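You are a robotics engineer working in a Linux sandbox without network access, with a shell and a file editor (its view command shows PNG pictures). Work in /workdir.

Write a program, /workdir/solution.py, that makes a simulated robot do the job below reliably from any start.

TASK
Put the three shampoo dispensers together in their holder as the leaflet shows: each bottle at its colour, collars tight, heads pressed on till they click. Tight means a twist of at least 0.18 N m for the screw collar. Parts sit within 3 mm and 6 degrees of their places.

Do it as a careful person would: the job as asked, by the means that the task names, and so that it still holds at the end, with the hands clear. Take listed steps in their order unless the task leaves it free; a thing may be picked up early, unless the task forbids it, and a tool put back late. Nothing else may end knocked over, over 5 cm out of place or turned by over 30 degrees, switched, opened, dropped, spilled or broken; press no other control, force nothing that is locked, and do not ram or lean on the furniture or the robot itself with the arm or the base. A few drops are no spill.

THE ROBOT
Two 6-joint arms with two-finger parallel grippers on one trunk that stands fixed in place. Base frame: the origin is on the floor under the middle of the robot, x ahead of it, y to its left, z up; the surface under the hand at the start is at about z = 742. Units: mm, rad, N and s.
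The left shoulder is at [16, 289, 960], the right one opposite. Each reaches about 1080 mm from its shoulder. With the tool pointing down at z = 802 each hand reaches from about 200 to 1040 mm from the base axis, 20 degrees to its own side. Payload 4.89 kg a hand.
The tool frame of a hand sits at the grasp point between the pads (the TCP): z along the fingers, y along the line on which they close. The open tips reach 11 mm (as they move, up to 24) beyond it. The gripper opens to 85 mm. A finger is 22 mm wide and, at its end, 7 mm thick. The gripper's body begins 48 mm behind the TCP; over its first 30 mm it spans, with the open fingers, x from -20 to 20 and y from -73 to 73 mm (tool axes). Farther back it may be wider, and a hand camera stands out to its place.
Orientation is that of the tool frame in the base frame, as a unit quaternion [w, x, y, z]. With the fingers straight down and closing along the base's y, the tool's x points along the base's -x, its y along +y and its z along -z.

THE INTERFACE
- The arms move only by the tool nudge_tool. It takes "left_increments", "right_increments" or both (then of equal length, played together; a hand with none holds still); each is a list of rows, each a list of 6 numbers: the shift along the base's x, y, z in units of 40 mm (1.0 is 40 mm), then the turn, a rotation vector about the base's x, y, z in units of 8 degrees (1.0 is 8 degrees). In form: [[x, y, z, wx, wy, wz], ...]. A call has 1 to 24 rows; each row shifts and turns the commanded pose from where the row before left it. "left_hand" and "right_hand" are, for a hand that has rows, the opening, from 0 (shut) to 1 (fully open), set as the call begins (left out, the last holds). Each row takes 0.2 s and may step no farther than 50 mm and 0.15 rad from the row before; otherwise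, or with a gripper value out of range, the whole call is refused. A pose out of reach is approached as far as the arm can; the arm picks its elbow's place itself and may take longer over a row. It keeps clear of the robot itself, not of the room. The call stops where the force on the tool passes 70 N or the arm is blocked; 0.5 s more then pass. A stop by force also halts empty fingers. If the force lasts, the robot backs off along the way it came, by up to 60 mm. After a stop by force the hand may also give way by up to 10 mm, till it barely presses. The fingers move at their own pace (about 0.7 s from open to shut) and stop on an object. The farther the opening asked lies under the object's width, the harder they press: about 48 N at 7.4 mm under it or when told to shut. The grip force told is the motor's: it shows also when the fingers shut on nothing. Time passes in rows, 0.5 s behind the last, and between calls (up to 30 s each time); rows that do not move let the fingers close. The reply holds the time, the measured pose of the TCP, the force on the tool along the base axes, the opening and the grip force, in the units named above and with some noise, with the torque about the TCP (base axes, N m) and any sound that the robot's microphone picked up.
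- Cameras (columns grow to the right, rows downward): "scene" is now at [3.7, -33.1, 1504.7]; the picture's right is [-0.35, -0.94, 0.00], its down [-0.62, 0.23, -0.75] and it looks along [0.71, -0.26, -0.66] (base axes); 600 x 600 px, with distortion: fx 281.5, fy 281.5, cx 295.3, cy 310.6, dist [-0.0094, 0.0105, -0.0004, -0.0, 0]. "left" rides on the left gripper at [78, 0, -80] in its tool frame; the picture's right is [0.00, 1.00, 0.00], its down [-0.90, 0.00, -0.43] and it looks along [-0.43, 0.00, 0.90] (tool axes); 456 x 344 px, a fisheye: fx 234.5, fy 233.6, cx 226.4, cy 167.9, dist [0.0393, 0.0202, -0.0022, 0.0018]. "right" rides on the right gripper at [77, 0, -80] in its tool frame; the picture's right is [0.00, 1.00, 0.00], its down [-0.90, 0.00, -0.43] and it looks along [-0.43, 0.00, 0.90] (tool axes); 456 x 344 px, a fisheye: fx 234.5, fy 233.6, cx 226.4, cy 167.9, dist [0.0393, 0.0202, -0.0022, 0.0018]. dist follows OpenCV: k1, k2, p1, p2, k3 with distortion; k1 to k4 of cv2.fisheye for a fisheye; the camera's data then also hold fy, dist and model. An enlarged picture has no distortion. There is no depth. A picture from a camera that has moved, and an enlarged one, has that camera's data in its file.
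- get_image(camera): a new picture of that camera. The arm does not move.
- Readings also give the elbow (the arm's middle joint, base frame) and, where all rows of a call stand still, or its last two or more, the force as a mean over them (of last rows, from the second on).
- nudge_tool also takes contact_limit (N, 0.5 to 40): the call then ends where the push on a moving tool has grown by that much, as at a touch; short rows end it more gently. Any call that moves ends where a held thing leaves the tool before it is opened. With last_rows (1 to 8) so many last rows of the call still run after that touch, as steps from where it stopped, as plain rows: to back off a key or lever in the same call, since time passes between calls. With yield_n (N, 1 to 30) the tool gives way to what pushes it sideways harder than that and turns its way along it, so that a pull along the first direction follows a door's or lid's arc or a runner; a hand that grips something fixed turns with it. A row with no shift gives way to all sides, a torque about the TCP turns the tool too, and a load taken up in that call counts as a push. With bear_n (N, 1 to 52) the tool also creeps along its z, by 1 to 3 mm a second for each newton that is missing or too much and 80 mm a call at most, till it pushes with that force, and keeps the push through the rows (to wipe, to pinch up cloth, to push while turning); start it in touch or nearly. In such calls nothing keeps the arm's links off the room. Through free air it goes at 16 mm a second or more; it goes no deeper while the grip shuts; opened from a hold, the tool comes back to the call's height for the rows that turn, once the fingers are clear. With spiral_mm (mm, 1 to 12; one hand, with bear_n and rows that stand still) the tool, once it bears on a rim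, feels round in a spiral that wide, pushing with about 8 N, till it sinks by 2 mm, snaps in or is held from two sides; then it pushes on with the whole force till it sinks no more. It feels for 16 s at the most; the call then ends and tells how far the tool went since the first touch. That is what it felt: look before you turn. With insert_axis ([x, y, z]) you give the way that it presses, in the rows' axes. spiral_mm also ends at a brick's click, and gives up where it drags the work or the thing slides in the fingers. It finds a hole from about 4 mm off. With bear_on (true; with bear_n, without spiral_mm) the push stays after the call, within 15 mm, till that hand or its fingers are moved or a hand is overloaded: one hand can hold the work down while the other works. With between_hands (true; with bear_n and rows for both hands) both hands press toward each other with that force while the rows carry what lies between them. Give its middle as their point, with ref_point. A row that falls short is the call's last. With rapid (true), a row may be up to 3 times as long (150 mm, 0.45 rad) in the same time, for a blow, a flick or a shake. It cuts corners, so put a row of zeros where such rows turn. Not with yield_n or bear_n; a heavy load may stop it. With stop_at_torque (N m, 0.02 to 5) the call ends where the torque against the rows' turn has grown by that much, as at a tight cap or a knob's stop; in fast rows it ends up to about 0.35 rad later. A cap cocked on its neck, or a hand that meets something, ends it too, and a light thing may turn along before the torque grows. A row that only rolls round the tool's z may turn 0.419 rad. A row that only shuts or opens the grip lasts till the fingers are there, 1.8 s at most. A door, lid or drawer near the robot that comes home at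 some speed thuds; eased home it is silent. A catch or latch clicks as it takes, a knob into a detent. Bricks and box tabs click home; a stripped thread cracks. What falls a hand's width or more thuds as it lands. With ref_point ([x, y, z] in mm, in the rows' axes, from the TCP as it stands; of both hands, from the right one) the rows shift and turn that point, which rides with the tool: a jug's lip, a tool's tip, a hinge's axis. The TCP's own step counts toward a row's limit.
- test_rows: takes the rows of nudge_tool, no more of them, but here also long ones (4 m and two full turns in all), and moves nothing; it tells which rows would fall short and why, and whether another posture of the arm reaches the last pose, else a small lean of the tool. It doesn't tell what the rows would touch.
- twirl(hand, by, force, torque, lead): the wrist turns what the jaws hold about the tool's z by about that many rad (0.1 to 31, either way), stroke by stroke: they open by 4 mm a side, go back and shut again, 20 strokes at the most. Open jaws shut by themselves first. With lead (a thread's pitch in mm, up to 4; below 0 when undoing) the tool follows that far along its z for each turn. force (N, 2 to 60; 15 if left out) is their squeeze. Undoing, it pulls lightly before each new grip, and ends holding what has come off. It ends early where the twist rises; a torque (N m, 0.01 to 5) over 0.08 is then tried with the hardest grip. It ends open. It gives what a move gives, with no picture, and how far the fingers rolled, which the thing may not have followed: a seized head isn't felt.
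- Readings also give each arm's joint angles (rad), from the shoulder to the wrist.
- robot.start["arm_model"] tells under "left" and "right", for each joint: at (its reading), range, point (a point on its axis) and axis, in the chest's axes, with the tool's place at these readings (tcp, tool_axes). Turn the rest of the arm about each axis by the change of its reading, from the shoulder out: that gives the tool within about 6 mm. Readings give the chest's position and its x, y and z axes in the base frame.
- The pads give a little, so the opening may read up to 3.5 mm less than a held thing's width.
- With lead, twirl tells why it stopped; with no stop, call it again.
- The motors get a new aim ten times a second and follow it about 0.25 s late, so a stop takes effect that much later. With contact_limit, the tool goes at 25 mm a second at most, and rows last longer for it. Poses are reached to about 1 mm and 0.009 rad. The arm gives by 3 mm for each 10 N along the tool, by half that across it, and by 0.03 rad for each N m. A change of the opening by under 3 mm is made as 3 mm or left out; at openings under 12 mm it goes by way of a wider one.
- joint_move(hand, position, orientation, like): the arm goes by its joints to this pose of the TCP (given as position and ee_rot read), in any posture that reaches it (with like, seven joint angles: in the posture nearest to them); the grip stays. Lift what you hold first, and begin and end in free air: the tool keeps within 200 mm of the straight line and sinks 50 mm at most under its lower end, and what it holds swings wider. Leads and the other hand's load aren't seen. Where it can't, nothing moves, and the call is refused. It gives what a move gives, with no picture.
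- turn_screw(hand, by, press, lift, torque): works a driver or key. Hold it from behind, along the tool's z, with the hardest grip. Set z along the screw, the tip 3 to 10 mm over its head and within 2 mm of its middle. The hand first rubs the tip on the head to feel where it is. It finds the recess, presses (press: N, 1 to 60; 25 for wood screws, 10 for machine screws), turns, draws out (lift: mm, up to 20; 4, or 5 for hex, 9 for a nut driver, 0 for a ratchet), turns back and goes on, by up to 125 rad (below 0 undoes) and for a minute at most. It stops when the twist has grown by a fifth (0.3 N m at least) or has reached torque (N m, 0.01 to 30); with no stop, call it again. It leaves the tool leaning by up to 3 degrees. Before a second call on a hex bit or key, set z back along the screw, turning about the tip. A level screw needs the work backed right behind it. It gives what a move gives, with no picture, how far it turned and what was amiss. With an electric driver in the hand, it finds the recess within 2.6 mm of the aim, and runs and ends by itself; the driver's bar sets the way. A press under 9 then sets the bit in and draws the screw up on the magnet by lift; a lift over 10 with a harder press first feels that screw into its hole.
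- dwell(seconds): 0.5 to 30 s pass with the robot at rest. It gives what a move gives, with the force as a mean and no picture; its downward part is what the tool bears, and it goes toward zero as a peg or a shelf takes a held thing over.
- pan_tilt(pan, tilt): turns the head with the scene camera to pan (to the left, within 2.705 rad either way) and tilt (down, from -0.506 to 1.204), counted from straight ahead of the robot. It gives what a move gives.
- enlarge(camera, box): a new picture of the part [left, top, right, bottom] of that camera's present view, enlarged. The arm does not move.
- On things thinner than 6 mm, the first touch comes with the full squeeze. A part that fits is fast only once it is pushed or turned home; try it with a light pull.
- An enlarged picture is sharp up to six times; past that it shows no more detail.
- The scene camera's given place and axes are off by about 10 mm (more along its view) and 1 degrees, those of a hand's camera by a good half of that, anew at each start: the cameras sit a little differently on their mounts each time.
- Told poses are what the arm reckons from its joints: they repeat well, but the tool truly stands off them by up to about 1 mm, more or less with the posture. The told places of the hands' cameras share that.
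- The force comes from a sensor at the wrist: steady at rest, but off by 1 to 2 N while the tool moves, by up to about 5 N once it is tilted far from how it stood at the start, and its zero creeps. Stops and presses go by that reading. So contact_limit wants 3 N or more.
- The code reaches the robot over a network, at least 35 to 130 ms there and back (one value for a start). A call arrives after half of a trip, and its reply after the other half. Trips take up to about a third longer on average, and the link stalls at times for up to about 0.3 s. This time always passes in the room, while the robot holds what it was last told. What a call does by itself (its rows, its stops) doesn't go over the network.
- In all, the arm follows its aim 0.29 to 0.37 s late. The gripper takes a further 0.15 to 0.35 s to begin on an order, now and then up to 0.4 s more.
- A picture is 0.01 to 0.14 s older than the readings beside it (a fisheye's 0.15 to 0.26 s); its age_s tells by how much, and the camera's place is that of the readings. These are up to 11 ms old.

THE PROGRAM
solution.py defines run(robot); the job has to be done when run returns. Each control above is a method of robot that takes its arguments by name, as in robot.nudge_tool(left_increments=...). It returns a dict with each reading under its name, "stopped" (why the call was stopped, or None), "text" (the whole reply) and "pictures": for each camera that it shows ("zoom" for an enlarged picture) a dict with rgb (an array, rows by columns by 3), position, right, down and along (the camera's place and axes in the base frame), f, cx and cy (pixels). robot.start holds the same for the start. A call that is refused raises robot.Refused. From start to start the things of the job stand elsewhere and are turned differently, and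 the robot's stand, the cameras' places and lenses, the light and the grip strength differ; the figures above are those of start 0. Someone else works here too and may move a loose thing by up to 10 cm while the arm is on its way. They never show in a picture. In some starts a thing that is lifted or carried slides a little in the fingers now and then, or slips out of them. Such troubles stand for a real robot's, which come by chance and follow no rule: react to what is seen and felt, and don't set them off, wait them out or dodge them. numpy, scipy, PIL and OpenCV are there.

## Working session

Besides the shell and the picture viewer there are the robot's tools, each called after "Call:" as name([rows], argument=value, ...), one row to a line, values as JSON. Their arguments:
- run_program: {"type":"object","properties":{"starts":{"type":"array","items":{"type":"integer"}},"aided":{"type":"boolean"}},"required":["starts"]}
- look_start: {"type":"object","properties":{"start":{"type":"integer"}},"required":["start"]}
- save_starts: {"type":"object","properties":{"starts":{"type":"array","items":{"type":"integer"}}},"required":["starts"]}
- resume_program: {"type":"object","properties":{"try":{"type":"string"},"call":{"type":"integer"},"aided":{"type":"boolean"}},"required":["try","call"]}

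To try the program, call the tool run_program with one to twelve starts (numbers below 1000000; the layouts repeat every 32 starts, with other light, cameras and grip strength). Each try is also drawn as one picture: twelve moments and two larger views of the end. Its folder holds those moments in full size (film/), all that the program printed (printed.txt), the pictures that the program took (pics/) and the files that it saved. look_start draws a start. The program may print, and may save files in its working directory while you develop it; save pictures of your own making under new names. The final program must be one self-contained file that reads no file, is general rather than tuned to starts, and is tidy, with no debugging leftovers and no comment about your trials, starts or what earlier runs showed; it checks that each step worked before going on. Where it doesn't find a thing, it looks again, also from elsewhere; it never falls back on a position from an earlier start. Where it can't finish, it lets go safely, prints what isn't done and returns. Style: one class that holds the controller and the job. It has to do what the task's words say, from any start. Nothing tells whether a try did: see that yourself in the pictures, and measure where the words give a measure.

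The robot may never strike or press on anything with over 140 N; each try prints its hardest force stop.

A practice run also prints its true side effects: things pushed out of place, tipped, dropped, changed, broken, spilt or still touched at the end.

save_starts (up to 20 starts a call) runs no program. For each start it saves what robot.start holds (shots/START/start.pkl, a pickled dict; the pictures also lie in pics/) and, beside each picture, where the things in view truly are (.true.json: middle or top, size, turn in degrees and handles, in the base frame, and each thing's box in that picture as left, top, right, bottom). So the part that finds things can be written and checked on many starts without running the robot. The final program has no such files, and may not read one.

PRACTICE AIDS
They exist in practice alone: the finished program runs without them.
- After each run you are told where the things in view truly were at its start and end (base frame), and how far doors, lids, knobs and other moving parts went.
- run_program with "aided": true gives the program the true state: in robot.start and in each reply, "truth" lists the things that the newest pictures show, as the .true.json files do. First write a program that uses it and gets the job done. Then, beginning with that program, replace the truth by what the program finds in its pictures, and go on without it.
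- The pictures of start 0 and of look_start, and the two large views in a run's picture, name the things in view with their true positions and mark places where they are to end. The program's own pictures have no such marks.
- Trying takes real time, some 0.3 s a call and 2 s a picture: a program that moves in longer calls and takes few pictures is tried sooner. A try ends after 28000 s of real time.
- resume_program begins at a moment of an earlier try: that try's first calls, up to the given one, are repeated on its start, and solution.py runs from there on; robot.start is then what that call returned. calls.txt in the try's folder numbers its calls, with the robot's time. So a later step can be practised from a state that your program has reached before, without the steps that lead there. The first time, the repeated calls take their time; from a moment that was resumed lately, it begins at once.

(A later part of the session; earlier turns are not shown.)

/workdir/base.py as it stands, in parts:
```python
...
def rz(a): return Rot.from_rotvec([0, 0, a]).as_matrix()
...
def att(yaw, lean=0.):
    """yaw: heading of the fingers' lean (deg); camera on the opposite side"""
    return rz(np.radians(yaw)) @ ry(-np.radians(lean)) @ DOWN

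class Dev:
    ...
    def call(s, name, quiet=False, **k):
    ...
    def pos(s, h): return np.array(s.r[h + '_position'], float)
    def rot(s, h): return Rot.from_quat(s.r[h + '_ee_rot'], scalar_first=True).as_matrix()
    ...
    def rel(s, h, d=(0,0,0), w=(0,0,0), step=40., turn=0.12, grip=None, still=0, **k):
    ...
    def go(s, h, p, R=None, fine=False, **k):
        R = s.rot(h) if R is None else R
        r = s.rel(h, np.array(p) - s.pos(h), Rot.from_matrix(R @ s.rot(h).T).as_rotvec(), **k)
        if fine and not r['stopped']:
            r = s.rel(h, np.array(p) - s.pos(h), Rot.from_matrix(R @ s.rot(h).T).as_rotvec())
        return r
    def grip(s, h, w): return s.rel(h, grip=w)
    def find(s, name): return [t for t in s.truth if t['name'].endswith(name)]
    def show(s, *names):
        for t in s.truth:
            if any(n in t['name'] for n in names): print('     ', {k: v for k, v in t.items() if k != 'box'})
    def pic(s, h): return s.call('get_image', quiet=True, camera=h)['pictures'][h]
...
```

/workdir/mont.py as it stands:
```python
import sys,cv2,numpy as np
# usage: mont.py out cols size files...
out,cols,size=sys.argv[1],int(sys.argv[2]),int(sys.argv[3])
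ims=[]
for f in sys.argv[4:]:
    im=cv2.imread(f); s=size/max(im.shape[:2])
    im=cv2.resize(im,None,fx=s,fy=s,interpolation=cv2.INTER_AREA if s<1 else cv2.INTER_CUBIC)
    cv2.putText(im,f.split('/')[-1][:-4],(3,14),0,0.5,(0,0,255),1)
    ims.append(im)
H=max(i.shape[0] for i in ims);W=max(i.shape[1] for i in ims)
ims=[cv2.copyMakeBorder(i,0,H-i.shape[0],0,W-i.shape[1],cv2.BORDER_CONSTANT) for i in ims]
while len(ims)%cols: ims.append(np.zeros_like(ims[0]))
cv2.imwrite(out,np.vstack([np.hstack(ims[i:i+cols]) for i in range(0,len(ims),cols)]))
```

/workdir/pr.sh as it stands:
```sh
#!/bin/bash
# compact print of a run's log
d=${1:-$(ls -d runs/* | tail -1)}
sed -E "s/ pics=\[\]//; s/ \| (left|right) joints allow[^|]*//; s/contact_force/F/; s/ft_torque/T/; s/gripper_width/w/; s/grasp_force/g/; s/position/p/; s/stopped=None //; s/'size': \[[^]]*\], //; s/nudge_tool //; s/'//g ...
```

Call:
run_program(starts=[0,1,16,9], aided=true)

```text
start 0: the program ran to its end; ended at 3 s after 4 calls; force stops 0; side effects: none; picture: runs/009_start0/film.png
truly, at the start (base frame, mm): bottle holder middle [790.0, -308.0, 762.0], turned 76.0 degrees; pink pump bottle middle [674.0, -545.0, 808.0], turned 85.0 degrees; dip pump middle [724.0, -67.0, 818.0], turned 81.0 degrees; blue pump bottle middle [702.0, -660.0, 808.0], turned 74.0 degrees; dip pump middle [736.0, 7.0, 818.0], turned 81.0 degrees; yellow pump bottle middle [827.0, -573.0, 808.0], turned 90.0 degrees; dip pump middle [748.0, 81.0, 818.0], turned 81.0 degrees; screw collar middle [808.0, -81.0, 755.0], turned -99.0 degrees; pump head middle [892.0, -95.0, 757.0], turned 81.0 degrees; screw collar middle [820.0, -7.0, 755.0], turned -99.0 degrees; pump head middle [905.0, -21.0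, 757.0], turned 81.0 degrees; screw collar middle [832.0, 67.0, 755.0], turned -99.0 degrees; pump head middle [917.0, 53.0, 757.0], turned 81.0 degrees; dispenser leaflet middle [509.0, -249.0, 874.0], turned 81.0 degrees; pump tray middle [815.0, -6.0, 771.0], turned 81.0 degrees; bottle tray middle [750.0, -612.0, 749.0], turned 81.0 degrees
truly, at the end (base frame, mm): bottle holder middle [790.0, -308.0, 762.0], turned 76.0 degrees; pink pump bottle middle [674.0, -545.0, 808.0], turned 85.0 degrees; dip pump middle [724.0, -67.0, 818.0], turned 81.0 degrees; blue pump bottle middle [702.0, -660.0, 808.0], turned 74.0 degrees; dip pump middle [736.0, 7.0, 818.0], turned 81.0 degrees; yellow pump bottle middle [827.0, -573.0, 808.0], turned 90.0 degrees; dip pump middle [748.0, 81.0, 818.0], turned 81.0 degrees; screw collar middle [808.0, -81.0, 755.0], turned -99.0 degrees; pump head middle [892.0, -95.0, 757.0], turned 81.0 degrees; screw collar middle [820.0, -7.0, 755.0], turned -99.0 degrees; pump head middle [905.0, -21.0, 757.0], turned 81.0 degrees; screw collar middle [832.0, 67.0, 755.0], turned -99.0 degrees; pump head middle [917.0, 53.0, 757.0], turned 81.0 degrees; dispenser leaflet middle [509.0, -249.0, 874.0], turned 81.0 degrees; pump tray middle [815.0, -6.0, 771.0], turned 81.0 degrees; bottle tray middle [750.0, -612.0, 749.0], turned 81.0 degrees
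1799019411.6076667
#1 pan_tilt right {'pan': -0.5, 'tilt': 0.4} [0.8s] pics=[] stopped=None :: time_s: 1.2 | position: [464.3, -395.8, 1014.0] | ee_rot: [0.0, 0.0, 1.0, 0.0] | contact_force: [-0.1, 0.0, -0.2] | ft_torque: [0.01, -0.03, 0.01] | gripper_width: 85.2 | grasp_force: 0.1
      {'name': 'dispenser leaflet', 'centre': [509.0, -249.0, 874.0], 'size': [420.0, 193.0, 265.0], 'yaw': 81.0, 'tilt': 0, 'foot_top_z': [742.0, 1007.0]}
#3 pan_tilt right {'pan': -1.0, 'tilt': 0.4} [0.8s] pics=[] stopped=None :: time_s: 2.7 | position: [464.3, -395.8, 1013.9] | ee_rot: [0.0, 0.0, 1.0, 0.0] | contact_force: [-0.1, 0.1, -0.1] | ft_torque: [-0.01, -0.01, 0.0] | gripper_width: 85.2 | grasp_force: 0.0
      {'name': 'dispenser leaflet', 'centre': [509.0, -249.0, 874.0], 'size': [420.0, 193.0, 265.0], 'yaw': 81.0, 'tilt': 0, 'foot_top_z': [742.0, 1007.0]}
['bottle holder', 'pink pump bottle', 'dip pump', 'blue pump bottle', 'dip pump', 'yellow pump bottle', 'dip pump', 'screw collar', 'pump head', 'screw collar', 'pump head', 'screw collar', 'pump head', 'dispenser leaflet', 'pump tray', 'bottle tray']
1799019414.912908

start 1: the program ran to its end; ended at 3 s after 4 calls; force stops 0; side effects: none; picture: runs/009_start1/film.png
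truly, at the start (base frame, mm): bottle holder middle [903.0, 106.0, 754.0], turned 109.0 degrees; pink pump bottle middle [889.0, -146.0, 800.0], turned 108.0 degrees; dip pump middle [752.0, 299.0, 810.0], turned 103.0 degrees; blue pump bottle middle [959.0, -242.0, 800.0], turned 97.0 degrees; dip pump middle [734.0, 372.0, 810.0], turned 103.0 degrees; yellow pump bottle middle [1041.0, -114.0, 800.0], turned 113.0 degrees; dip pump middle [717.0, 445.0, 810.0], turned 103.0 degrees; screw collar middle [834.0, 319.0, 747.0], turned -77.0 degrees; pump head middle [918.0, 339.0, 749.0], turned 103.0 degrees; screw collar middle [817.0, 392.0, 747.0], turned -77.0 degrees; pump head middle [901.0, 412.0, 749.0], turned 103.0 degrees; screw collar middle [800.0, 465.0, 747.0], turned -77.0 degrees; pump head middle [883.0, 485.0, 749.0], turned 103.0 degrees; dispenser leaflet middle [623.0, 54.0, 867.0], turned 103.0 degrees; pink ribbon drawer middle [499.0, -523.0, 1032.0], slid to 0.0 (shut 0.0, open 117.0)
truly, at the end (base frame, mm): bottle holder middle [903.0, 106.0, 754.0], turned 109.0 degrees; pink pump bottle middle [889.0, -146.0, 800.0], turned 108.0 degrees; dip pump middle [752.0, 299.0, 810.0], turned 103.0 degrees; blue pump bottle middle [959.0, -242.0, 800.0], turned 97.0 degrees; dip pump middle [734.0, 372.0, 810.0], turned 103.0 degrees; yellow pump bottle middle [1041.0, -114.0, 800.0], turned 113.0 degrees; dip pump middle [717.0, 445.0, 810.0], turned 103.0 degrees; screw collar middle [834.0, 319.0, 747.0], turned -77.0 degrees; pump head middle [918.0, 339.0, 749.0], turned 103.0 degrees; screw collar middle [817.0, 392.0, 747.0], turned -77.0 degrees; pump head middle [901.0, 412.0, 749.0], turned 103.0 degrees; screw collar middle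 [800.0, 465.0, 747.0], turned -77.0 degrees; pump head middle [883.0, 485.0, 749.0], turned 103.0 degrees; dispenser leaflet middle [623.0, 54.0, 867.0], turned 103.0 degrees
truly, parts that move: pink ribbon drawer slides from 0 (shut) to 117 (open) mm: 0 at the start, 0 to 0 on the way, 0 at the end
1799019411.579212
#1 pan_tilt right {'pan': -0.5, 'tilt': 0.4} [1.0s] pics=[] stopped=None :: time_s: 1.6 | position: [586.2, -126.6, 1048.2] | ee_rot: [0.0, 0.0, 1.0, 0.0] | contact_force: [-0.3, -0.1, -0.4] | ft_torque: [0.03, -0.06, 0.02] | gripper_width: 85.2 | grasp_force: 0.0
      {'name': 'dispenser leaflet', 'centre': [623.0, 54.0, 867.0], 'size': [420.0, 193.0, 265.0], 'yaw': 103.0, 'tilt': 0, 'foot_top_z': [734.0, 999.0]}
      {'name': 'pink ribbon drawer', 'centre': [499.0, -523.0, 1032.0], 'handles': [[481.0, -447.0, 1029.0]], 'moves': 'slides', 'axis': [-0.23, 0.97, 0.0], 'now': 0.0, 'shut_open': [0.0, 117.0]}
#3 pan_tilt right {'pan': -1.0, 'tilt': 0.4} [0.9s] pics=[] stopped=None :: time_s: 3.1 | position: [586.2, -126.6, 1048.1] | ee_rot: [0.0, 0.0, 1.0, 0.0] | contact_force: [-0.3, -0.1, 0.0] | ft_torque: [0.01, -0.05, 0.01] | gripper_width: 85.2 | grasp_force: 0.1
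      {'name': 'dispenser leaflet', 'centre': [623.0, 54.0, 867.0], 'size': [420.0, 193.0, 265.0], 'yaw': 103.0, 'tilt': 0, 'foot_top_z': [734.0, 999.0]}
['bottle holder', 'pink pump bottle', 'dip pump', 'blue pump bottle', 'dip pump', 'yellow pump bottle', 'dip pump', 'screw collar', 'pump head', 'screw collar', 'pump head', 'screw collar', 'pump head', 'dispenser leaflet']
1799019415.096915

start 16: the program ran to its end; ended at 15 s after 11 calls; force stops 0; side effects: none; picture: runs/009_start16/film.png
truly, at the start (base frame, mm): bottle holder middle [852.0, 2.0, 758.0], turned -102.0 degrees; pink pump bottle middle [889.0, 286.0, 804.0], turned -74.0 degrees; dip pump middle [890.0, -214.0, 814.0], turned -88.0 degrees; blue pump bottle middle [822.0, 384.0, 804.0], turned -85.0 degrees; dip pump middle [893.0, -289.0, 814.0], turned -88.0 degrees; yellow pump bottle middle [736.0, 259.0, 804.0], turned -69.0 degrees; dip pump middle [897.0, -364.0, 814.0], turned -88.0 degrees; screw collar middle [805.0, -218.0, 751.0], turned 92.0 degrees; pump head middle [720.0, -222.0, 753.0], turned -88.0 degrees; screw collar middle [809.0, -293.0, 751.0], turned 92.0 degrees; pump head middle [723.0, -297.0, 753.0], turned -88.0 degrees; screw collar middle [812.0, -368.0, 751.0], turned 92.0 degrees; pump head middle [726.0, -372.0, 753.0], turned -88.0 degrees; bottle tray middle [794.0, 322.0, 745.0], turned -78.0 degrees; pump tray middle [814.0, -293.0, 768.0], turned -88.0 degrees
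truly, at the end (base frame, mm): bottle holder middle [752.0, 3.0, 758.0], turned -102.0 degrees; pink pump bottle middle [889.0, 286.0, 804.0], turned -74.0 degrees; dip pump middle [890.0, -214.0, 814.0], turned -88.0 degrees; blue pump bottle middle [822.0, 384.0, 804.0], turned -85.0 degrees; dip pump middle [893.0, -289.0, 814.0], turned -88.0 degrees; yellow pump bottle middle [736.0, 259.0, 804.0], turned -69.0 degrees; dip pump middle [897.0, -364.0, 814.0], turned -88.0 degrees; screw collar middle [805.0, -218.0, 751.0], turned 92.0 degrees; pump head middle [720.0, -222.0, 753.0], turned -88.0 degrees; screw collar middle [809.0, -293.0, 751.0], turned 92.0 degrees; pump head middle [723.0, -297.0, 753.0], turned -88.0 degrees; screw collar middle [812.0, -368.0, 751.0], turned 92.0 degrees; pump head middle [726.0, -372.0, 753.0], turned -88.0 degrees; pump tray middle [814.0, -293.0, 768.0], turned -88.0 degrees; bottle tray middle [794.0, 322.0, 745.0], turned -78.0 degrees; dispenser leaflet middle [1102.0, -11.0, 871.0], turned -92.0 degrees
me_s: 2.8 | position: [545.5, -289.4, 1012.4] | ee_rot: [-0.001, 0.0, 1.0, 0.0] | contact_force: [0.0, 0.3, -0.1] | ft_torque: [-0.03, -0.01, 0.0] | gripper_width: 85.1 | grasp_force: 0.1
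['bottle holder', 'pink pump bottle', 'dip pump', 'blue pump bottle', 'dip pump', 'yellow pump bottle', 'dip pump', 'screw collar', 'pump head', 'screw collar', 'pump head', 'screw collar', 'pump head', 'bottle tray', 'pump tray']
#5 nudge_tool right {'right_hand': 0.0} [2.2s] pics=[] stopped=None :: time_s: 5.9 | position: [821.6, 2.2, 887.8] | ee_rot: [0.258, 0.103, 0.96, -0.028] | contact_force: [0.3, 0.2, -0.5] | ft_torque: [-0.06, 0.03, -0.02] | gripper_width: 0.0 | grasp_force: 30.5 | right joints allow a turn about the tool's z of: [2.443, -3.491]
#6 nudge_tool right {} [0.9s] pics=[] stopped=None :: time_s: 7.1 | position: [841.5, 1.9, 838.5] | ee_rot: [0.257, 0.099, 0.961, -0.026] | contact_force: [0.7, 0.1, 0.5] | ft_torque: [0.01, 0.16, -0.01] | gripper_width: 0.0 | grasp_force: 30.5 | right joints allow a turn about the tool's z of: [2.443, -3.491]
#7 nudge_tool right {'contact_limit': 8} [2.5s] pics=[] stopped=None :: time_s: 10.2 | position: [842.3, 1.7, 779.5] | ee_rot: [0.257, 0.1, 0.961, -0.026] | contact_force: [1.1, -0.2, 0.0] | ft_torque: [0.04, 0.19, 0.02] | gripper_width: 0.0 | grasp_force: 30.5 | right joints allow a turn about the tool's z of: [2.443, -3.491]
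#8 nudge_tool right {} [3.7s] pics=[] stopped=None :: time_s: 13.1 | position: [735.1, 1.3, 782.3] | ee_rot: [0.261, 0.101, 0.96, -0.024] | contact_force: [10.6, -0.2, 4.3] | ft_torque: [-0.06, 0.1, -0.03] | gripper_width: 0.0 | grasp_force: 28.3 | right joints allow a turn about the tool's z of: [2.443, -3.665]
      {'name': 'bottle holder', 'centre': [752.0, 3.0, 758.0], 'size': [250.0, 90.0, 40.0], 'yaw': -102.0, 'tilt': 0, 'foot_top_z': [738.0, 778.0]}
#10 nudge_tool right {} [1.1s] pics=[] stopped=None :: time_s: 14.1 | position: [736.6, 2.1, 779.7] | ee_rot: [0.257, 0.099, 0.961, -0.026] | contact_force: [0.7, -0.1, 0.4] | ft_torque: [0.02, 0.16, 0.01] | gripper_width: 0.0 | grasp_force: 29.6 | right joints allow a turn about the tool's z of: [2.443, -3.665]
#11 nudge_tool right {} [1.1s] pics=[] stopped=None :: time_s: 15.4 | position: [736.9, 2.1, 879.7] | ee_rot: [0.258, 0.102, 0.96, -0.028] | contact_force: [1.1, 0.2, -1.2] | ft_torque: [-0.04, 0.09, -0.02] | gripper_width: 0.0 | grasp_force: 30.9 | right joints allow a turn about the tool's z of: [2.443, -3.665]
1799019427.2963955

start 9: the program ran to its end; ended at 15 s after 11 calls; force stops 0; side effects: none; picture: runs/009_start9/film.png
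truly, at the start (base frame, mm): bottle holder middle [806.0, 114.0, 753.0], turned -98.0 degrees; pink pump bottle middle [953.0, 328.0, 799.0], turned -101.0 degrees; dip pump middle [848.0, -111.0, 809.0], turned -103.0 degrees; blue pump bottle middle [938.0, 446.0, 799.0], turned -112.0 degrees; dip pump middle [832.0, -184.0, 809.0], turned -103.0 degrees; yellow pump bottle middle [805.0, 373.0, 799.0], turned -96.0 degrees; dip pump middle [815.0, -257.0, 809.0], turned -103.0 degrees; screw collar middle [765.0, -92.0, 746.0], turned 77.0 degrees; pump head middle [681.0, -73.0, 748.0], turned -103.0 degrees; screw collar middle [749.0, -165.0, 746.0], turned 77.0 degrees; pump head middle [665.0, -147.0, 748.0], turned -103.0 degrees; screw collar middle [732.0, -238.0, 746.0], turned 77.0 degrees; pump head middle [649.0, -220.0, 748.0], turned -103.0 degrees; pump tray middle [754.0, -166.0, 762.0], turned -103.0 degrees
truly, at the end (base frame, mm): bottle holder middle [706.0, 114.0, 753.0], turned -98.0 degrees; pink pump bottle middle [953.0, 328.0, 799.0], turned -101.0 degrees; dip pump middle [848.0, -111.0, 809.0], turned -103.0 degrees; blue pump bottle middle [938.0, 446.0, 799.0], turned -112.0 degrees; dip pump middle [832.0, -184.0, 809.0], turned -103.0 degrees; yellow pump bottle middle [805.0, 373.0, 799.0], turned -96.0 degrees; dip pump middle [815.0, -257.0, 809.0], turned -103.0 degrees; screw collar middle [765.0, -92.0, 746.0], turned 77.0 degrees; pump head middle [681.0, -73.0, 748.0], turned -103.0 degrees; screw collar middle [749.0, -165.0, 746.0], turned 77.0 degrees; pump head middle [665.0, -147.0, 748.0], turned -103.0 degrees; screw collar middle [732.0, -238.0, 746.0], turned 77.0 degrees; pump head middle [649.0, -220.0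, 748.0], turned -103.0 degrees; pump tray middle [754.0, -166.0, 762.0], turned -103.0 degrees; bottle tray middle [885.0, 403.0, 740.0], turned -105.0 degrees; dispenser leaflet middle [1088.0, 59.0, 865.0], turned -103.0 degrees
] | gripper_width: 85.2 | grasp_force: 0.0
['bottle holder', 'pink pump bottle', 'dip pump', 'blue pump bottle', 'dip pump', 'yellow pump bottle', 'dip pump', 'screw collar', 'pump head', 'screw collar', 'pump head', 'screw collar', 'pump head', 'pump tray']
#5 nudge_tool right {'right_hand': 0.0} [2.2s] pics=[] stopped=None :: time_s: 5.9 | position: [774.7, 114.1, 883.4] | ee_rot: [0.256, 0.066, 0.964, -0.019] | contact_force: [-1.3, -0.1, -0.7] | ft_torque: [0.08, -0.21, 0.05] | gripper_width: 0.0 | grasp_force: 21.4 | right joints allow a turn about the tool's z of: [2.269, -3.665]
#6 nudge_tool right {} [0.9s] pics=[] stopped=None :: time_s: 7.0 | position: [796.9, 114.1, 833.1] | ee_rot: [0.261, 0.067, 0.963, -0.018] | contact_force: [-1.5, -0.2, 0.4] | ft_torque: [0.09, -0.15, 0.05] | gripper_width: 0.0 | grasp_force: 21.4 | right joints allow a turn about the tool's z of: [2.269, -3.665]
#7 nudge_tool right {'contact_limit': 8} [2.2s] pics=[] stopped=None :: time_s: 10.1 | position: [795.6, 113.9, 775.0] | ee_rot: [0.257, 0.067, 0.964, -0.015] | contact_force: [-1.1, 0.0, -0.1] | ft_torque: [0.06, -0.15, 0.04] | gripper_width: 0.0 | grasp_force: 21.5 | right joints allow a turn about the tool's z of: [2.269, -3.665]
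#8 nudge_tool right {} [3.4s] pics=[] stopped=None :: time_s: 13.0 | position: [689.1, 113.3, 777.9] | ee_rot: [0.261, 0.068, 0.963, -0.017] | contact_force: [5.9, -1.2, 3.4] | ft_torque: [0.11, -0.2, 0.07] | gripper_width: 0.0 | grasp_force: 21.9 | right joints allow a turn about the tool's z of: [2.269, -3.665]
      {'name': 'bottle holder', 'centre': [706.0, 114.0, 753.0], 'size': [250.0, 90.0, 40.0], 'yaw': -98.0, 'tilt': 0, 'foot_top_z': [733.0, 773.0]}
#10 nudge_tool right {} [1.0s] pics=[] stopped=None :: time_s: 13.9 | position: [690.3, 113.5, 775.5] | ee_rot: [0.258, 0.067, 0.964, -0.018] | contact_force: [0.0, -0.1, 0.8] | ft_torque: [0.07, -0.07, 0.03] | gripper_width: 0.0 | grasp_force: 21.2 | right joints allow a turn about the tool's z of: [2.269, -3.665]
#11 nudge_tool right {} [1.0s] pics=[] stopped=None :: time_s: 15.0 | position: [690.2, 114.1, 821.4] | ee_rot: [0.258, 0.067, 0.964, -0.017] | contact_force: [-1.0, 0.1, -0.6] | ft_torque: [0.06, -0.19, 0.02] | gripper_width: 0.0 | grasp_force: 20.9 | right hand out of reach, approached as far as the arm can: row 2 (row 2: the arm would meet the other arm; short by 21.0 mm and 0.0 rad) | right joints allow a turn about the tool's z of: [2.269, -3.665]
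1799019426.449399
```

```bash
cd /workdir; for d in $(ls -d runs/* | tail -4); do echo $d; ./pr.sh $d | cut -c1-220; done; python3 mont.py v/m.png 3 600 $(for d in $(ls -d runs/* | tail -4 | head -3); do ls $d/pics/*_scene.png | sed -n 2,3p; done)
```

```text
runs/009_start0
1799019411.6076667
#1 pan_tilt right {pan -0.5, tilt 0.4} [0.8s] : t 1.2 | p [464.3, -395.8, 1014.0] | F [-0.1, 0.0, -0.2] | T [0.01, -0.03, 0.01] | w 85.2 | g 0.1
      {name dispenser leaflet, centre [509.0, -249.0, 874.0], yaw 81.0, tilt 0, foot_top_z [742.0, 1007.0]}
#3 pan_tilt right {pan -1.0, tilt 0.4} [0.8s] : t 2.7 | p [464.3, -395.8, 1013.9] | F [-0.1, 0.1, -0.1] | T [-0.01, -0.01, 0.0] | w 85.2 | g 0.0
      {name dispenser leaflet, centre [509.0, -249.0, 874.0], yaw 81.0, tilt 0, foot_top_z [742.0, 1007.0]}
[bottle holder, pink pump bottle, dip pump, blue pump bottle, dip pump, yellow pump bottle, dip pump, screw collar, pump head, screw collar, pump head, screw collar, pump head, dispenser leaflet, pump tray, bottle tray]
1799019414.912908
runs/009_start1
1799019411.579212
#1 pan_tilt right {pan -0.5, tilt 0.4} [1.0s] : t 1.6 | p [586.2, -126.6, 1048.2] | F [-0.3, -0.1, -0.4] | T [0.03, -0.06, 0.02] | w 85.2 | g 0.0
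      {name dispenser leaflet, centre [623.0, 54.0, 867.0], yaw 103.0, tilt 0, foot_top_z [734.0, 999.0]}
      {name pink ribbon drawer, centre [499.0, -523.0, 1032.0], handles [[481.0, -447.0, 1029.0]], moves slides, axis [-0.23, 0.97, 0.0], now 0.0, shut_open [0.0, 117.0]}
#3 pan_tilt right {pan -1.0, tilt 0.4} [0.9s] : t 3.1 | p [586.2, -126.6, 1048.1] | F [-0.3, -0.1, 0.0] | T [0.01, -0.05, 0.01] | w 85.2 | g 0.1
      {name dispenser leaflet, centre [623.0, 54.0, 867.0], yaw 103.0, tilt 0, foot_top_z [734.0, 999.0]}
[bottle holder, pink pump bottle, dip pump, blue pump bottle, dip pump, yellow pump bottle, dip pump, screw collar, pump head, screw collar, pump head, screw collar, pump head, dispenser leaflet]
1799019415.096915
runs/009_start16
1799019411.1312118
#1 pan_tilt right {pan 0.5, tilt 0.4} [0.9s] : t 1.4 | p [545.5, -289.4, 1012.4] | F [0.2, 0.0, 0.1] | T [0.0, 0.02, 0.0] | w 85.1 | g 0.1
#3 pan_tilt right {pan 1.0, tilt 0.4} [0.8s] : t 2.8 | p [545.5, -289.4, 1012.4] | F [0.0, 0.3, -0.1] | T [-0.03, -0.01, 0.0] | w 85.1 | g 0.1
[bottle holder, pink pump bottle, dip pump, blue pump bottle, dip pump, yellow pump bottle, dip pump, screw collar, pump head, screw collar, pump head, screw collar, pump head, bottle tray, pump tray]
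#5 right {right_hand 0.0} [2.2s] : t 5.9 | p [821.6, 2.2, 887.8] | F [0.3, 0.2, -0.5] | T [-0.06, 0.03, -0.02] | w 0.0 | g 30.5
#6 right {} [0.9s] : t 7.1 | p [841.5, 1.9, 838.5] | F [0.7, 0.1, 0.5] | T [0.01, 0.16, -0.01] | w 0.0 | g 30.5
#7 right {contact_limit 8} [2.5s] : t 10.2 | p [842.3, 1.7, 779.5] | F [1.1, -0.2, 0.0] | T [0.04, 0.19, 0.02] | w 0.0 | g 30.5
#8 right {} [3.7s] : t 13.1 | p [735.1, 1.3, 782.3] | F [10.6, -0.2, 4.3] | T [-0.06, 0.1, -0.03] | w 0.0 | g 28.3
      {name bottle holder, centre [752.0, 3.0, 758.0], yaw -102.0, tilt 0, foot_top_z [738.0, 778.0]}
#10 right {} [1.1s] : t 14.1 | p [736.6, 2.1, 779.7] | F [0.7, -0.1, 0.4] | T [0.02, 0.16, 0.01] | w 0.0 | g 29.6
#11 right {} [1.1s] : t 15.4 | p [736.9, 2.1, 879.7] | F [1.1, 0.2, -1.2] | T [-0.04, 0.09, -0.02] | w 0.0 | g 30.9
1799019427.2963955
runs/009_start9
1799019411.3159375
#1 pan_tilt right {pan 0.5, tilt 0.4} [0.8s] : t 1.3 | p [516.4, -218.3, 1039.1] | F [0.1, -0.3, 0.1] | T [0.04, 0.02, 0.0] | w 85.2 | g 0.0
#3 pan_tilt right {pan 1.0, tilt 0.4} [0.8s] : t 2.8 | p [516.4, -218.3, 1039.1] | F [0.3, -0.2, -0.1] | T [0.02, 0.04, 0.0] | w 85.2 | g 0.0
[bottle holder, pink pump bottle, dip pump, blue pump bottle, dip pump, yellow pump bottle, dip pump, screw collar, pump head, screw collar, pump head, screw collar, pump head, pump tray]
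#5 right {right_hand 0.0} [2.2s] : t 5.9 | p [774.7, 114.1, 883.4] | F [-1.3, -0.1, -0.7] | T [0.08, -0.21, 0.05] | w 0.0 | g 21.4
#6 right {} [0.9s] : t 7.0 | p [796.9, 114.1, 833.1] | F [-1.5, -0.2, 0.4] | T [0.09, -0.15, 0.05] | w 0.0 | g 21.4
#7 right {contact_limit 8} [2.2s] : t 10.1 | p [795.6, 113.9, 775.0] | F [-1.1, 0.0, -0.1] | T [0.06, -0.15, 0.04] | w 0.0 | g 21.5
#8 right {} [3.4s] : t 13.0 | p [689.1, 113.3, 777.9] | F [5.9, -1.2, 3.4] | T [0.11, -0.2, 0.07] | w 0.0 | g 21.9
      {name bottle holder, centre [706.0, 114.0, 753.0], yaw -98.0, tilt 0, foot_top_z [733.0, 773.0]}
#10 right {} [1.0s] : t 13.9 | p [690.3, 113.5, 775.5] | F [0.0, -0.1, 0.8] | T [0.07, -0.07, 0.03] | w 0.0 | g 21.2
#11 right {} [1.0s] : t 15.0 | p [690.2, 114.1, 821.4] | F [-1.0, 0.1, -0.6] | T [0.06, -0.19, 0.02] | w 0.0 | g 20.9 | right hand out of reach, approached as far as the arm can row 2 (row 2 the arm would meet the other 
1799019426.449399
```

View /workdir/v/m.png

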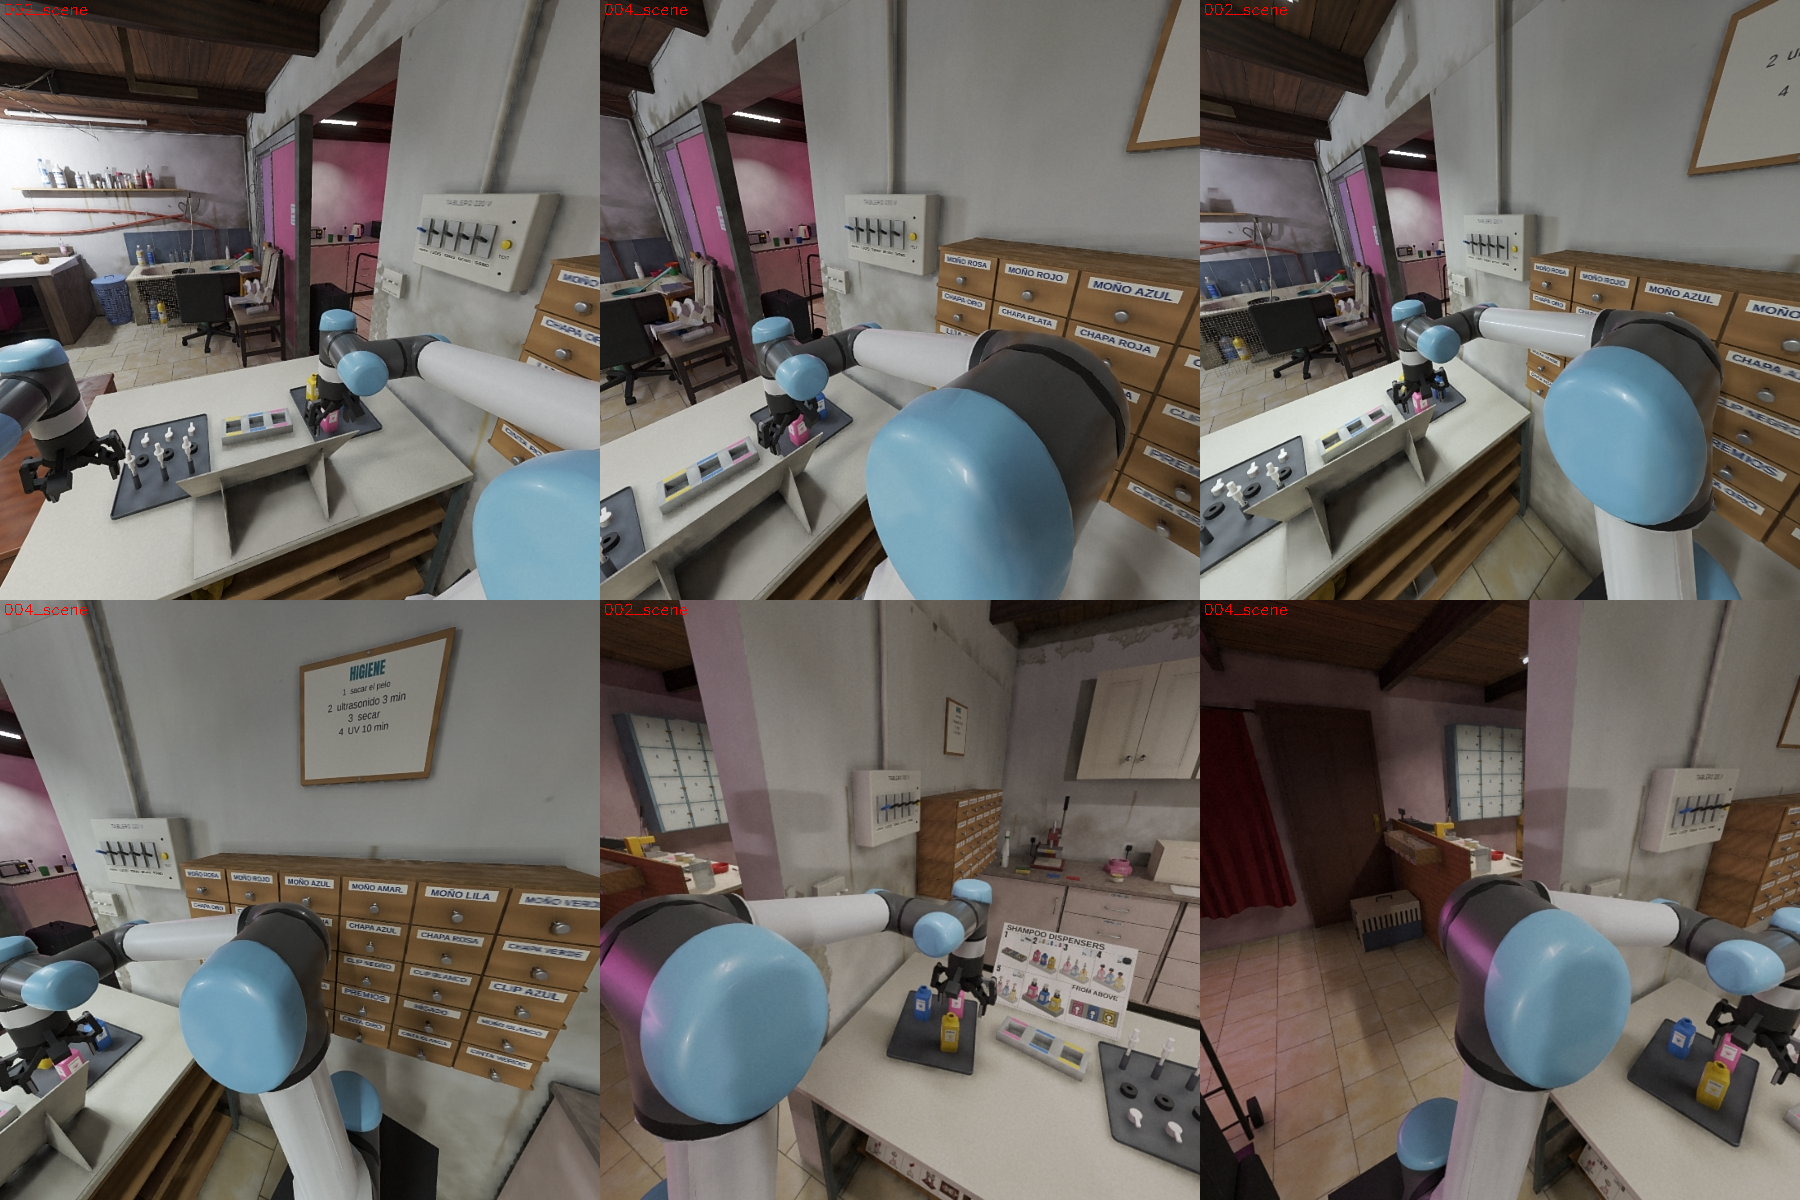

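```bash
cd /workdir && cat > exp.py <<'E'
def run(robot):
    d = Dev(robot); h = 'right'
    d.go(h, [851.5, 2.7, 886], att(45), fine=True, turn=0.14)
    for w in (35, 34, 32, 0):
        d.grip(h, 45)
        d.rel(h, grip=w, still=4)
        for i in range(3):
            r = d.rel(h, w=[0, 0, -0.06], still=2)
        d.pic(h); d.show('collar', 'blue', 'holder')
    r = d.rel(h, w=[0, 0, -0.6], turn=0.3, still=2)
    d.pic(h); d.show('collar', 'blue', 'holder')
    d.grip(h, 45); d.pic(h); d.show('collar', 'blue', 'holder')
    d.rel(h, grip=0, still=4)
    for i in range(8):
        r = d.rel(h, w=[0, 0, 0.02], still=2)
    d.pic(h); d.show('collar', 'blue', 'holder')
    print('.' * 1500)
E
cat base.py exp.py > solution.py
```

```text
(no output)
```

Call:
resume_program(try="runs/006_start16", call=51, aided=true)

```text
start 16: the program ran to its end; ended at 216 s after 40 calls; force stops 0; side effects: pu collar0 is still touched; picture: runs/010_start16/film.png
truly, at the start (base frame, mm): bottle holder middle [852.0, 2.0, 758.0], turned -102.0 degrees; pink pump bottle middle [889.0, 286.0, 804.0], turned -74.0 degrees; dip pump middle [890.0, -214.0, 814.0], turned -88.0 degrees; blue pump bottle middle [822.0, 384.0, 804.0], turned -85.0 degrees; dip pump middle [893.0, -289.0, 814.0], turned -88.0 degrees; yellow pump bottle middle [736.0, 259.0, 804.0], turned -69.0 degrees; dip pump middle [897.0, -364.0, 814.0], turned -88.0 degrees; screw collar middle [805.0, -218.0, 751.0], turned 92.0 degrees; pump head middle [720.0, -222.0, 753.0], turned -88.0 degrees; screw collar middle [809.0, -293.0, 751.0], turned 92.0 degrees; pump head middle [723.0, -297.0, 753.0], turned -88.0 degrees; screw collar middle [812.0, -368.0, 751.0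], turned 92.0 degrees; pump head middle [726.0, -372.0, 753.0], turned -88.0 degrees; bottle tray middle [794.0, 322.0, 745.0], turned -78.0 degrees; pump tray middle [814.0, -293.0, 768.0], turned -88.0 degrees
truly, at the end (base frame, mm): bottle holder middle [852.0, 2.0, 758.0], turned -102.0 degrees; pink pump bottle middle [889.0, 286.0, 804.0], turned -74.0 degrees; dip pump middle [851.0, 2.0, 832.0], turned -85.0 degrees; blue pump bottle middle [852.0, 2.0, 810.0], turned -99.0 degrees; dip pump middle [893.0, -289.0, 814.0], turned -88.0 degrees; yellow pump bottle middle [736.0, 259.0, 804.0], turned -69.0 degrees; dip pump middle [897.0, -364.0, 814.0], turned -88.0 degrees; screw collar middle [852.0, 2.0, 868.0], turned 82.0 degrees; pump head middle [720.0, -222.0, 753.0], turned -88.0 degrees; screw collar middle [809.0, -293.0, 751.0], turned 92.0 degrees; pump head middle [723.0, -297.0, 753.0], turned -88.0 degrees; screw collar middle [812.0, -368.0, 751.0], turned 92.0 degrees; pump head middle [726.0, -372.0, 753.0], turned -88.0 degrees; dispenser leaflet middle [1102.0, -11.0, 871.0], turned -92.0 degrees; bottle tray middle [794.0, 322.0, 745.0], turned -78.0 degrees; pump tray middle [814.0, -293.0, 768.0], turned -88.0 degrees
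7, 2.1, 886.1] | ee_rot: [-0.001, 0.194, 0.981, 0.0] | contact_force: [0.2, 0.9, 0.7] | mean force: [0.43, 0.97, 0.91] | ft_torque: [-0.12, -0.01, -0.32] | gripper_width: 35.9 | grasp_force: 38.1 | right joints allow a turn about the tool's z of: [2.269, -3.665]
      {'name': 'bottle holder', 'centre': [852.0, 2.0, 758.0], 'size': [250.0, 90.0, 40.0], 'yaw': -102.0, 'tilt': 0, 'foot_top_z': [738.0, 778.0]}
      {'name': 'blue pump bottle', 'centre': [852.0, 2.0, 810.0], 'size': [50.0, 50.0, 124.0], 'yaw': -99.0, 'tilt': 0, 'foot_top_z': [748.0, 872.0]}
      {'name': 'screw collar', 'centre': [852.0, 2.0, 868.0], 'size': [36.0, 36.0, 18.0], 'yaw': 82.0, 'tilt': 0, 'foot_top_z': [859.0, 877.0]}
      {'name': 'screw collar', 'centre': [809.0, -293.0, 751.0], 'size': [36.0, 36.0, 18.0], 'yaw': 92.0, 'tilt': 0, 'foot_top_z': [742.0, 760.0]}
      {'name': 'screw collar', 'centre': [812.0, -368.0, 751.0], 'size': [36.0, 36.0, 18.0], 'yaw': 92.0, 'tilt': 0, 'foot_top_z': [742.0, 760.0]}
.........................................................................................................................................................................................................................................................................................................................................................................................................................................................................................................................................................................................................................................................................................................................................................................................................................................................................................................................................................................................................................................................................................................................................................................................................................................................................................................................................................................................................................................................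...................................................................................................
```

```bash
cd /workdir && ./pr.sh | grep -v -E '\-(289|364|293|368|297|372)\.0|\.\.\.\.' | sed -E 's/, tilt.*//; s/\| F \[[^]]*\] //'
cat > exp.py <<'E'
def run(robot):
    d = Dev(robot); T = list(d.truth); out = []
    def project(p, X):
        c = np.array([p['right'], p['down'], p['along']]) @ (X - p['position'])
        r = np.hypot(c[0], c[1]); t = np.arctan2(r, c[2]); k = p['dist']
        t = t * (1 + k[0] * t**2 + k[1] * t**4 + k[2] * t**6 + k[3] * t**8)
        return np.array([p['cx'] + p['f'] * t * c[0] / r, p['cy'] + p['fy'] * t * c[1] / r])
    mount = {}
    for h in ('left', 'right'):
        p = robot.start['pictures'][h]; R = d.rot(h)
        mount[h] = (R.T @ (p['position'] - d.pos(h)), np.array([p['right'], p['down'], p['along']]) @ R)
    def shot(h, X, rad, tag):
        p = dict(robot.start['pictures'][h]); R = d.rot(h)
        p['position'] = d.pos(h) + R @ mount[h][0]; p['right'], p['down'], p['along'] = mount[h][1] @ R.T
        c = project(p, X); s = 234 * rad / np.linalg.norm(X - p['position'])
        r = d.call('enlarge', quiet=True, camera=h, box=[int(max(0, c[0] - s)), int(max(0, c[1] - s)), int(min(455, c[0] + s)), int(min(343, c[1] + s))])
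        out.append(dict(tag=tag, hand=h, pic=dict(r['pictures']['zoom']), pos=d.pos(h), R=R, X=X, q=d.r[h + '_joint angles'], w=d.r[h + '_gripper_width'], keys=list(r), c=c, s=s))
    K = d.find('holder')[0]; Kc = np.array(K['centre']) + [0, 0, 20]
    park = {'left': [450, 300, 1080], 'right': [450, -300, 1080]}
    for h in ('left', 'right'): d.go(h, park[h], att(0))
    for h in ('left', 'right'):
        hd = -25 if h == 'left' else 25
        for lean, roll, dist, dh in ((25, 0, 200, 0), (25, 70, 200, 0), (25, 140, 200, 0), (25, -70, 200, 0), (25, -140, 200, 0), (25, 0, 110, 0), (10, 0, 120, 0), (35, 0, 170, 45), (35, 0, 170, -45), (40, 0, 230, 0)):
            R0 = att(hd + dh, lean); R = R0 @ rz(np.radians(roll))
            if abs(roll) == 70: d.go(h, Kc - R[:, 2] * dist, R0)
            d.go(h, Kc - R[:, 2] * dist, R, still=2)
            shot(h, Kc, 130, 'holder')
        d.go(h, park[h], att(0))
    for h, name, k, dz, rad in (('left', 'yellow pump bottle', 0, 45, 45), ('right', 'dip pump', 1, 40, 50), ('right', 'collar', 1, 0, 28), ('right', 'head', 1, 0, 32)):
        X = np.array([t for t in T if t['name'].endswith(name)][k]['centre']) + [0, 0, dz]
        d.go(h, [X[0] - 60, X[1], 1000], att(0))
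        for yaw, lean, dist in ((0, 0, 70), (0, 25, 75), (60, 10, 75), (0, 0, 75), (-60, 10, 75), (-130, -20, 75)):
            if name in ('collar', 'head') and yaw == -130: dist = 110
            R = att(yaw, lean); d.go(h, X - R[:, 2] * dist, R, still=2); shot(h, X, rad, name)
            if dz and lean: shot(h, X - [0, 0, dz], 80, name)
        d.go(h, [X[0] - 60, X[1], 1000], R)
    pickle.dump((out, T), open('data.pkl', 'wb'))
    print('.' * 1500)
E
cat base.py exp.py > solution.py
```

```text
#1 right {} [0.9s] : t 168.4 | p [851.6, 3.0, 886.1] | T [-0.05, -0.01, 0.0] | w 54.0 | g 0.0
#2 right {} [0.6s] : t 169.3 | p [851.9, 1.6, 886.1] | T [-0.05, 0.06, -0.01] | w 54.0 | g 0.1
#3 right {right_hand 0.5294117647058824} [0.8s] : t 170.7 | p [851.8, 1.6, 886.1] | mean force [0.29, 0.39, 0.53] | T [-0.05, 0.03, -0.02] | w 45.1 | g 0.1
#4 right {right_hand 0.4117647058823529} [2.6s] : t 172.8 | p [851.8, 1.7, 886.1] | mean force [0.28, 0.45, 0.52] | T [-0.09, 0.02, -0.01] | w 35.9 | g 3.1
#5 right {} [2.2s] : t 174.1 | p [851.9, 1.7, 886.0] | mean force [0.58, 0.11, 0.26] | T [-0.06, 0.04, 0.05] | w 35.9 | g 2.6
#6 right {} [3.3s] : t 176.2 | p [851.7, 1.7, 886.1] | mean force [0.45, -0.13, 0.39] | T [0.04, 0.08, 0.01] | w 36.3 | g 37.5
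#7 right {} [2.5s] : t 177.5 | p [851.7, 1.8, 886.1] | mean force [0.79, -0.18, 0.7] | T [-0.02, 0.11, 0.44] | w 36.3 | g 36.6
      {name bottle holder, centre [852.0, 2.0, 758.0], yaw -102.0
      {name blue pump bottle, centre [852.0, 2.0, 810.0], yaw -104.0
      {name screw collar, centre [852.0, 2.0, 868.0], yaw 80.0
#9 right {right_hand 0.5294117647058824} [1.2s] : t 178.8 | p [851.7, 1.8, 886.1] | mean force [0.77, -0.11, 0.61] | T [-0.01, 0.13, 0.0] | w 45.1 | g 0.2
#10 right {right_hand 0.4} [2.6s] : t 181.2 | p [851.6, 1.8, 886.1] | mean force [0.77, -0.07, 0.76] | T [0.01, 0.07, 0.0] | w 36.3 | g 17.6
#11 right {} [1.9s] : t 182.5 | p [851.6, 1.8, 886.1] | mean force [-0.02, -0.13, 0.87] | T [0.02, 0.01, 0.23] | w 36.3 | g 16.9
#12 right {} [2.0s] : t 183.8 | p [851.6, 1.8, 886.1] | mean force [0.07, 0.32, 0.16] | T [-0.1, -0.04, 0.17] | w 35.9 | g 16.7
#13 right {} [3.0s] : t 185.8 | p [851.6, 1.9, 886.1] | mean force [0.5, -0.15, 1.11] | T [0.01, 0.07, 0.24] | w 35.5 | g 18.6
      {name bottle holder, centre [852.0, 2.0, 758.0], yaw -102.0
      {name blue pump bottle, centre [852.0, 2.0, 810.0], yaw -104.0
      {name screw collar, centre [852.0, 2.0, 868.0], yaw 80.0
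#15 right {right_hand 0.5294117647058824} [1.2s] : t 187.2 | p [851.6, 1.9, 886.1] | mean force [0.51, -0.18, 1.03] | T [0.05, 0.08, 0.0] | w 45.1 | g 0.2
#16 right {right_hand 0.3764705882352941} [2.3s] : t 189.4 | p [851.6, 1.9, 886.1] | mean force [0.48, -0.17, 1.05] | T [0.04, 0.07, 0.0] | w 35.5 | g 17.9
#17 right {} [1.9s] : t 190.7 | p [851.6, 1.9, 886.1] | mean force [0.34, -0.1, 0.35] | T [-0.03, -0.03, 0.42] | w 35.9 | g 17.7
#18 right {} [1.9s] : t 192.0 | p [851.6, 1.9, 886.1] | mean force [0.73, 0.35, 0.71] | T [-0.08, 0.08, 0.38] | w 35.9 | g 18.3
#19 right {} [1.8s] : t 193.3 | p [851.6, 1.9, 886.1] | mean force [0.1, -0.21, 0.71] | T [0.03, -0.07, 0.31] | w 36.3 | g 18.6
      {name bottle holder, centre [852.0, 2.0, 758.0], yaw -102.0
      {name blue pump bottle, centre [852.0, 2.0, 810.0], yaw -104.0
      {name screw collar, centre [852.0, 3.0, 868.0], yaw 79.0
#21 right {right_hand 0.5294117647058824} [1.3s] : t 194.7 | p [851.6, 1.9, 886.1] | mean force [-0.16, -0.21, 0.71] | T [0.02, -0.04, -0.01] | w 45.1 | g 0.1
#22 right {right_hand 0.0} [2.4s] : t 196.8 | p [851.6, 1.9, 886.2] | mean force [-0.2, -0.18, 0.9] | T [0.01, -0.04, -0.02] | w 36.3 | g 38.1
#23 right {} [2.5s] : t 198.2 | p [851.6, 1.9, 886.2] | mean force [0.47, -0.25, 0.96] | T [0.03, 0.04, 0.51] | w 36.3 | g 37.5
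#24 right {} [2.2s] : t 199.5 | p [851.6, 1.9, 886.2] | mean force [0.0, -0.16, 0.74] | T [0.05, -0.04, 0.46] | w 36.3 | g 37.9
#25 right {} [2.0s] : t 200.8 | p [851.6, 1.9, 886.1] | mean force [0.11, 0.18, 0.56] | T [-0.08, 0.05, 0.36] | w 35.9 | g 37.9
      {name bottle holder, centre [852.0, 2.0, 758.0], yaw -102.0
      {name blue pump bottle, centre [852.0, 3.0, 810.0], yaw -104.0
      {name screw collar, centre [852.0, 3.0, 868.0], yaw 78.0
#27 right {} [2.4s] : t 202.4 | p [851.4, 2.0, 886.1] | mean force [0.44, 0.3, 0.42] | T [-0.05, 0.11, 0.65] | w 35.9 | g 38.0
      {name bottle holder, centre [852.0, 2.0, 758.0], yaw -102.0
      {name blue pump bottle, centre [852.0, 2.0, 810.0], yaw -104.0
      {name screw collar, centre [852.0, 2.0, 868.0], yaw 75.0
#29 right {right_hand 0.5294117647058824} [1.1s] : t 203.6 | p [851.4, 2.0, 886.1] | mean force [0.49, 0.43, 0.45] | T [-0.04, 0.1, -0.01] | w 45.1 | g 0.1
      {name bottle holder, centre [852.0, 2.0, 758.0], yaw -102.0
      {name blue pump bottle, centre [852.0, 2.0, 810.0], yaw -104.0
      {name screw collar, centre [852.0, 2.0, 868.0], yaw 76.0
#31 right {right_hand 0.0} [3.0s] : t 205.8 | p [851.4, 2.0, 886.2] | mean force [0.48, 0.46, 0.54] | T [-0.07, 0.08, -0.01] | w 35.9 | g 37.8
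#32 right {} [2.1s] : t 207.1 | p [851.4, 2.0, 886.2] | mean force [0.16, 0.59, 0.56] | T [-0.12, 0.03, -0.01] | w 35.9 | g 37.3
#33 right {} [1.9s] : t 208.4 | p [851.4, 2.0, 886.2] | mean force [-0.1, 0.28, 0.32] | T [-0.01, -0.04, -0.01] | w 35.9 | g 38.0
#34 right {} [2.3s] : t 209.8 | p [851.5, 2.2, 886.1] | mean force [0.17, 0.56, 0.62] | T [-0.08, 0.03, 0.0] | w 35.9 | g 37.9
#35 right {} [2.0s] : t 211.1 | p [851.5, 2.2, 886.1] | mean force [-0.18, 0.49, 0.59] | T [-0.06, -0.01, -0.01] | w 35.9 | g 37.9
#36 right {} [2.5s] : t 212.4 | p [851.6, 2.2, 886.1] | mean force [0.45, 0.35, 0.75] | T [0.01, 0.05, -0.29] | w 35.9 | g 37.2
#37 right {} [2.2s] : t 213.7 | p [851.7, 2.2, 886.1] | mean force [0.47, 0.39, 1.01] | T [-0.05, 0.02, -0.31] | w 35.9 | g 37.3
#38 right {} [2.1s] : t 215.1 | p [851.7, 2.2, 886.1] | mean force [0.42, 0.73, 0.83] | T [-0.09, 0.08, -0.3] | w 35.9 | g 38.1
#39 right {} [2.2s] : t 216.4 | p [851.7, 2.1, 886.1] | mean force [0.43, 0.97, 0.91] | T [-0.12, -0.01, -0.32] | w 35.9 | g 38.1
      {name bottle holder, centre [852.0, 2.0, 758.0], yaw -102.0
      {name blue pump bottle, centre [852.0, 2.0, 810.0], yaw -99.0
      {name screw collar, centre [852.0, 2.0, 868.0], yaw 82.0
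```

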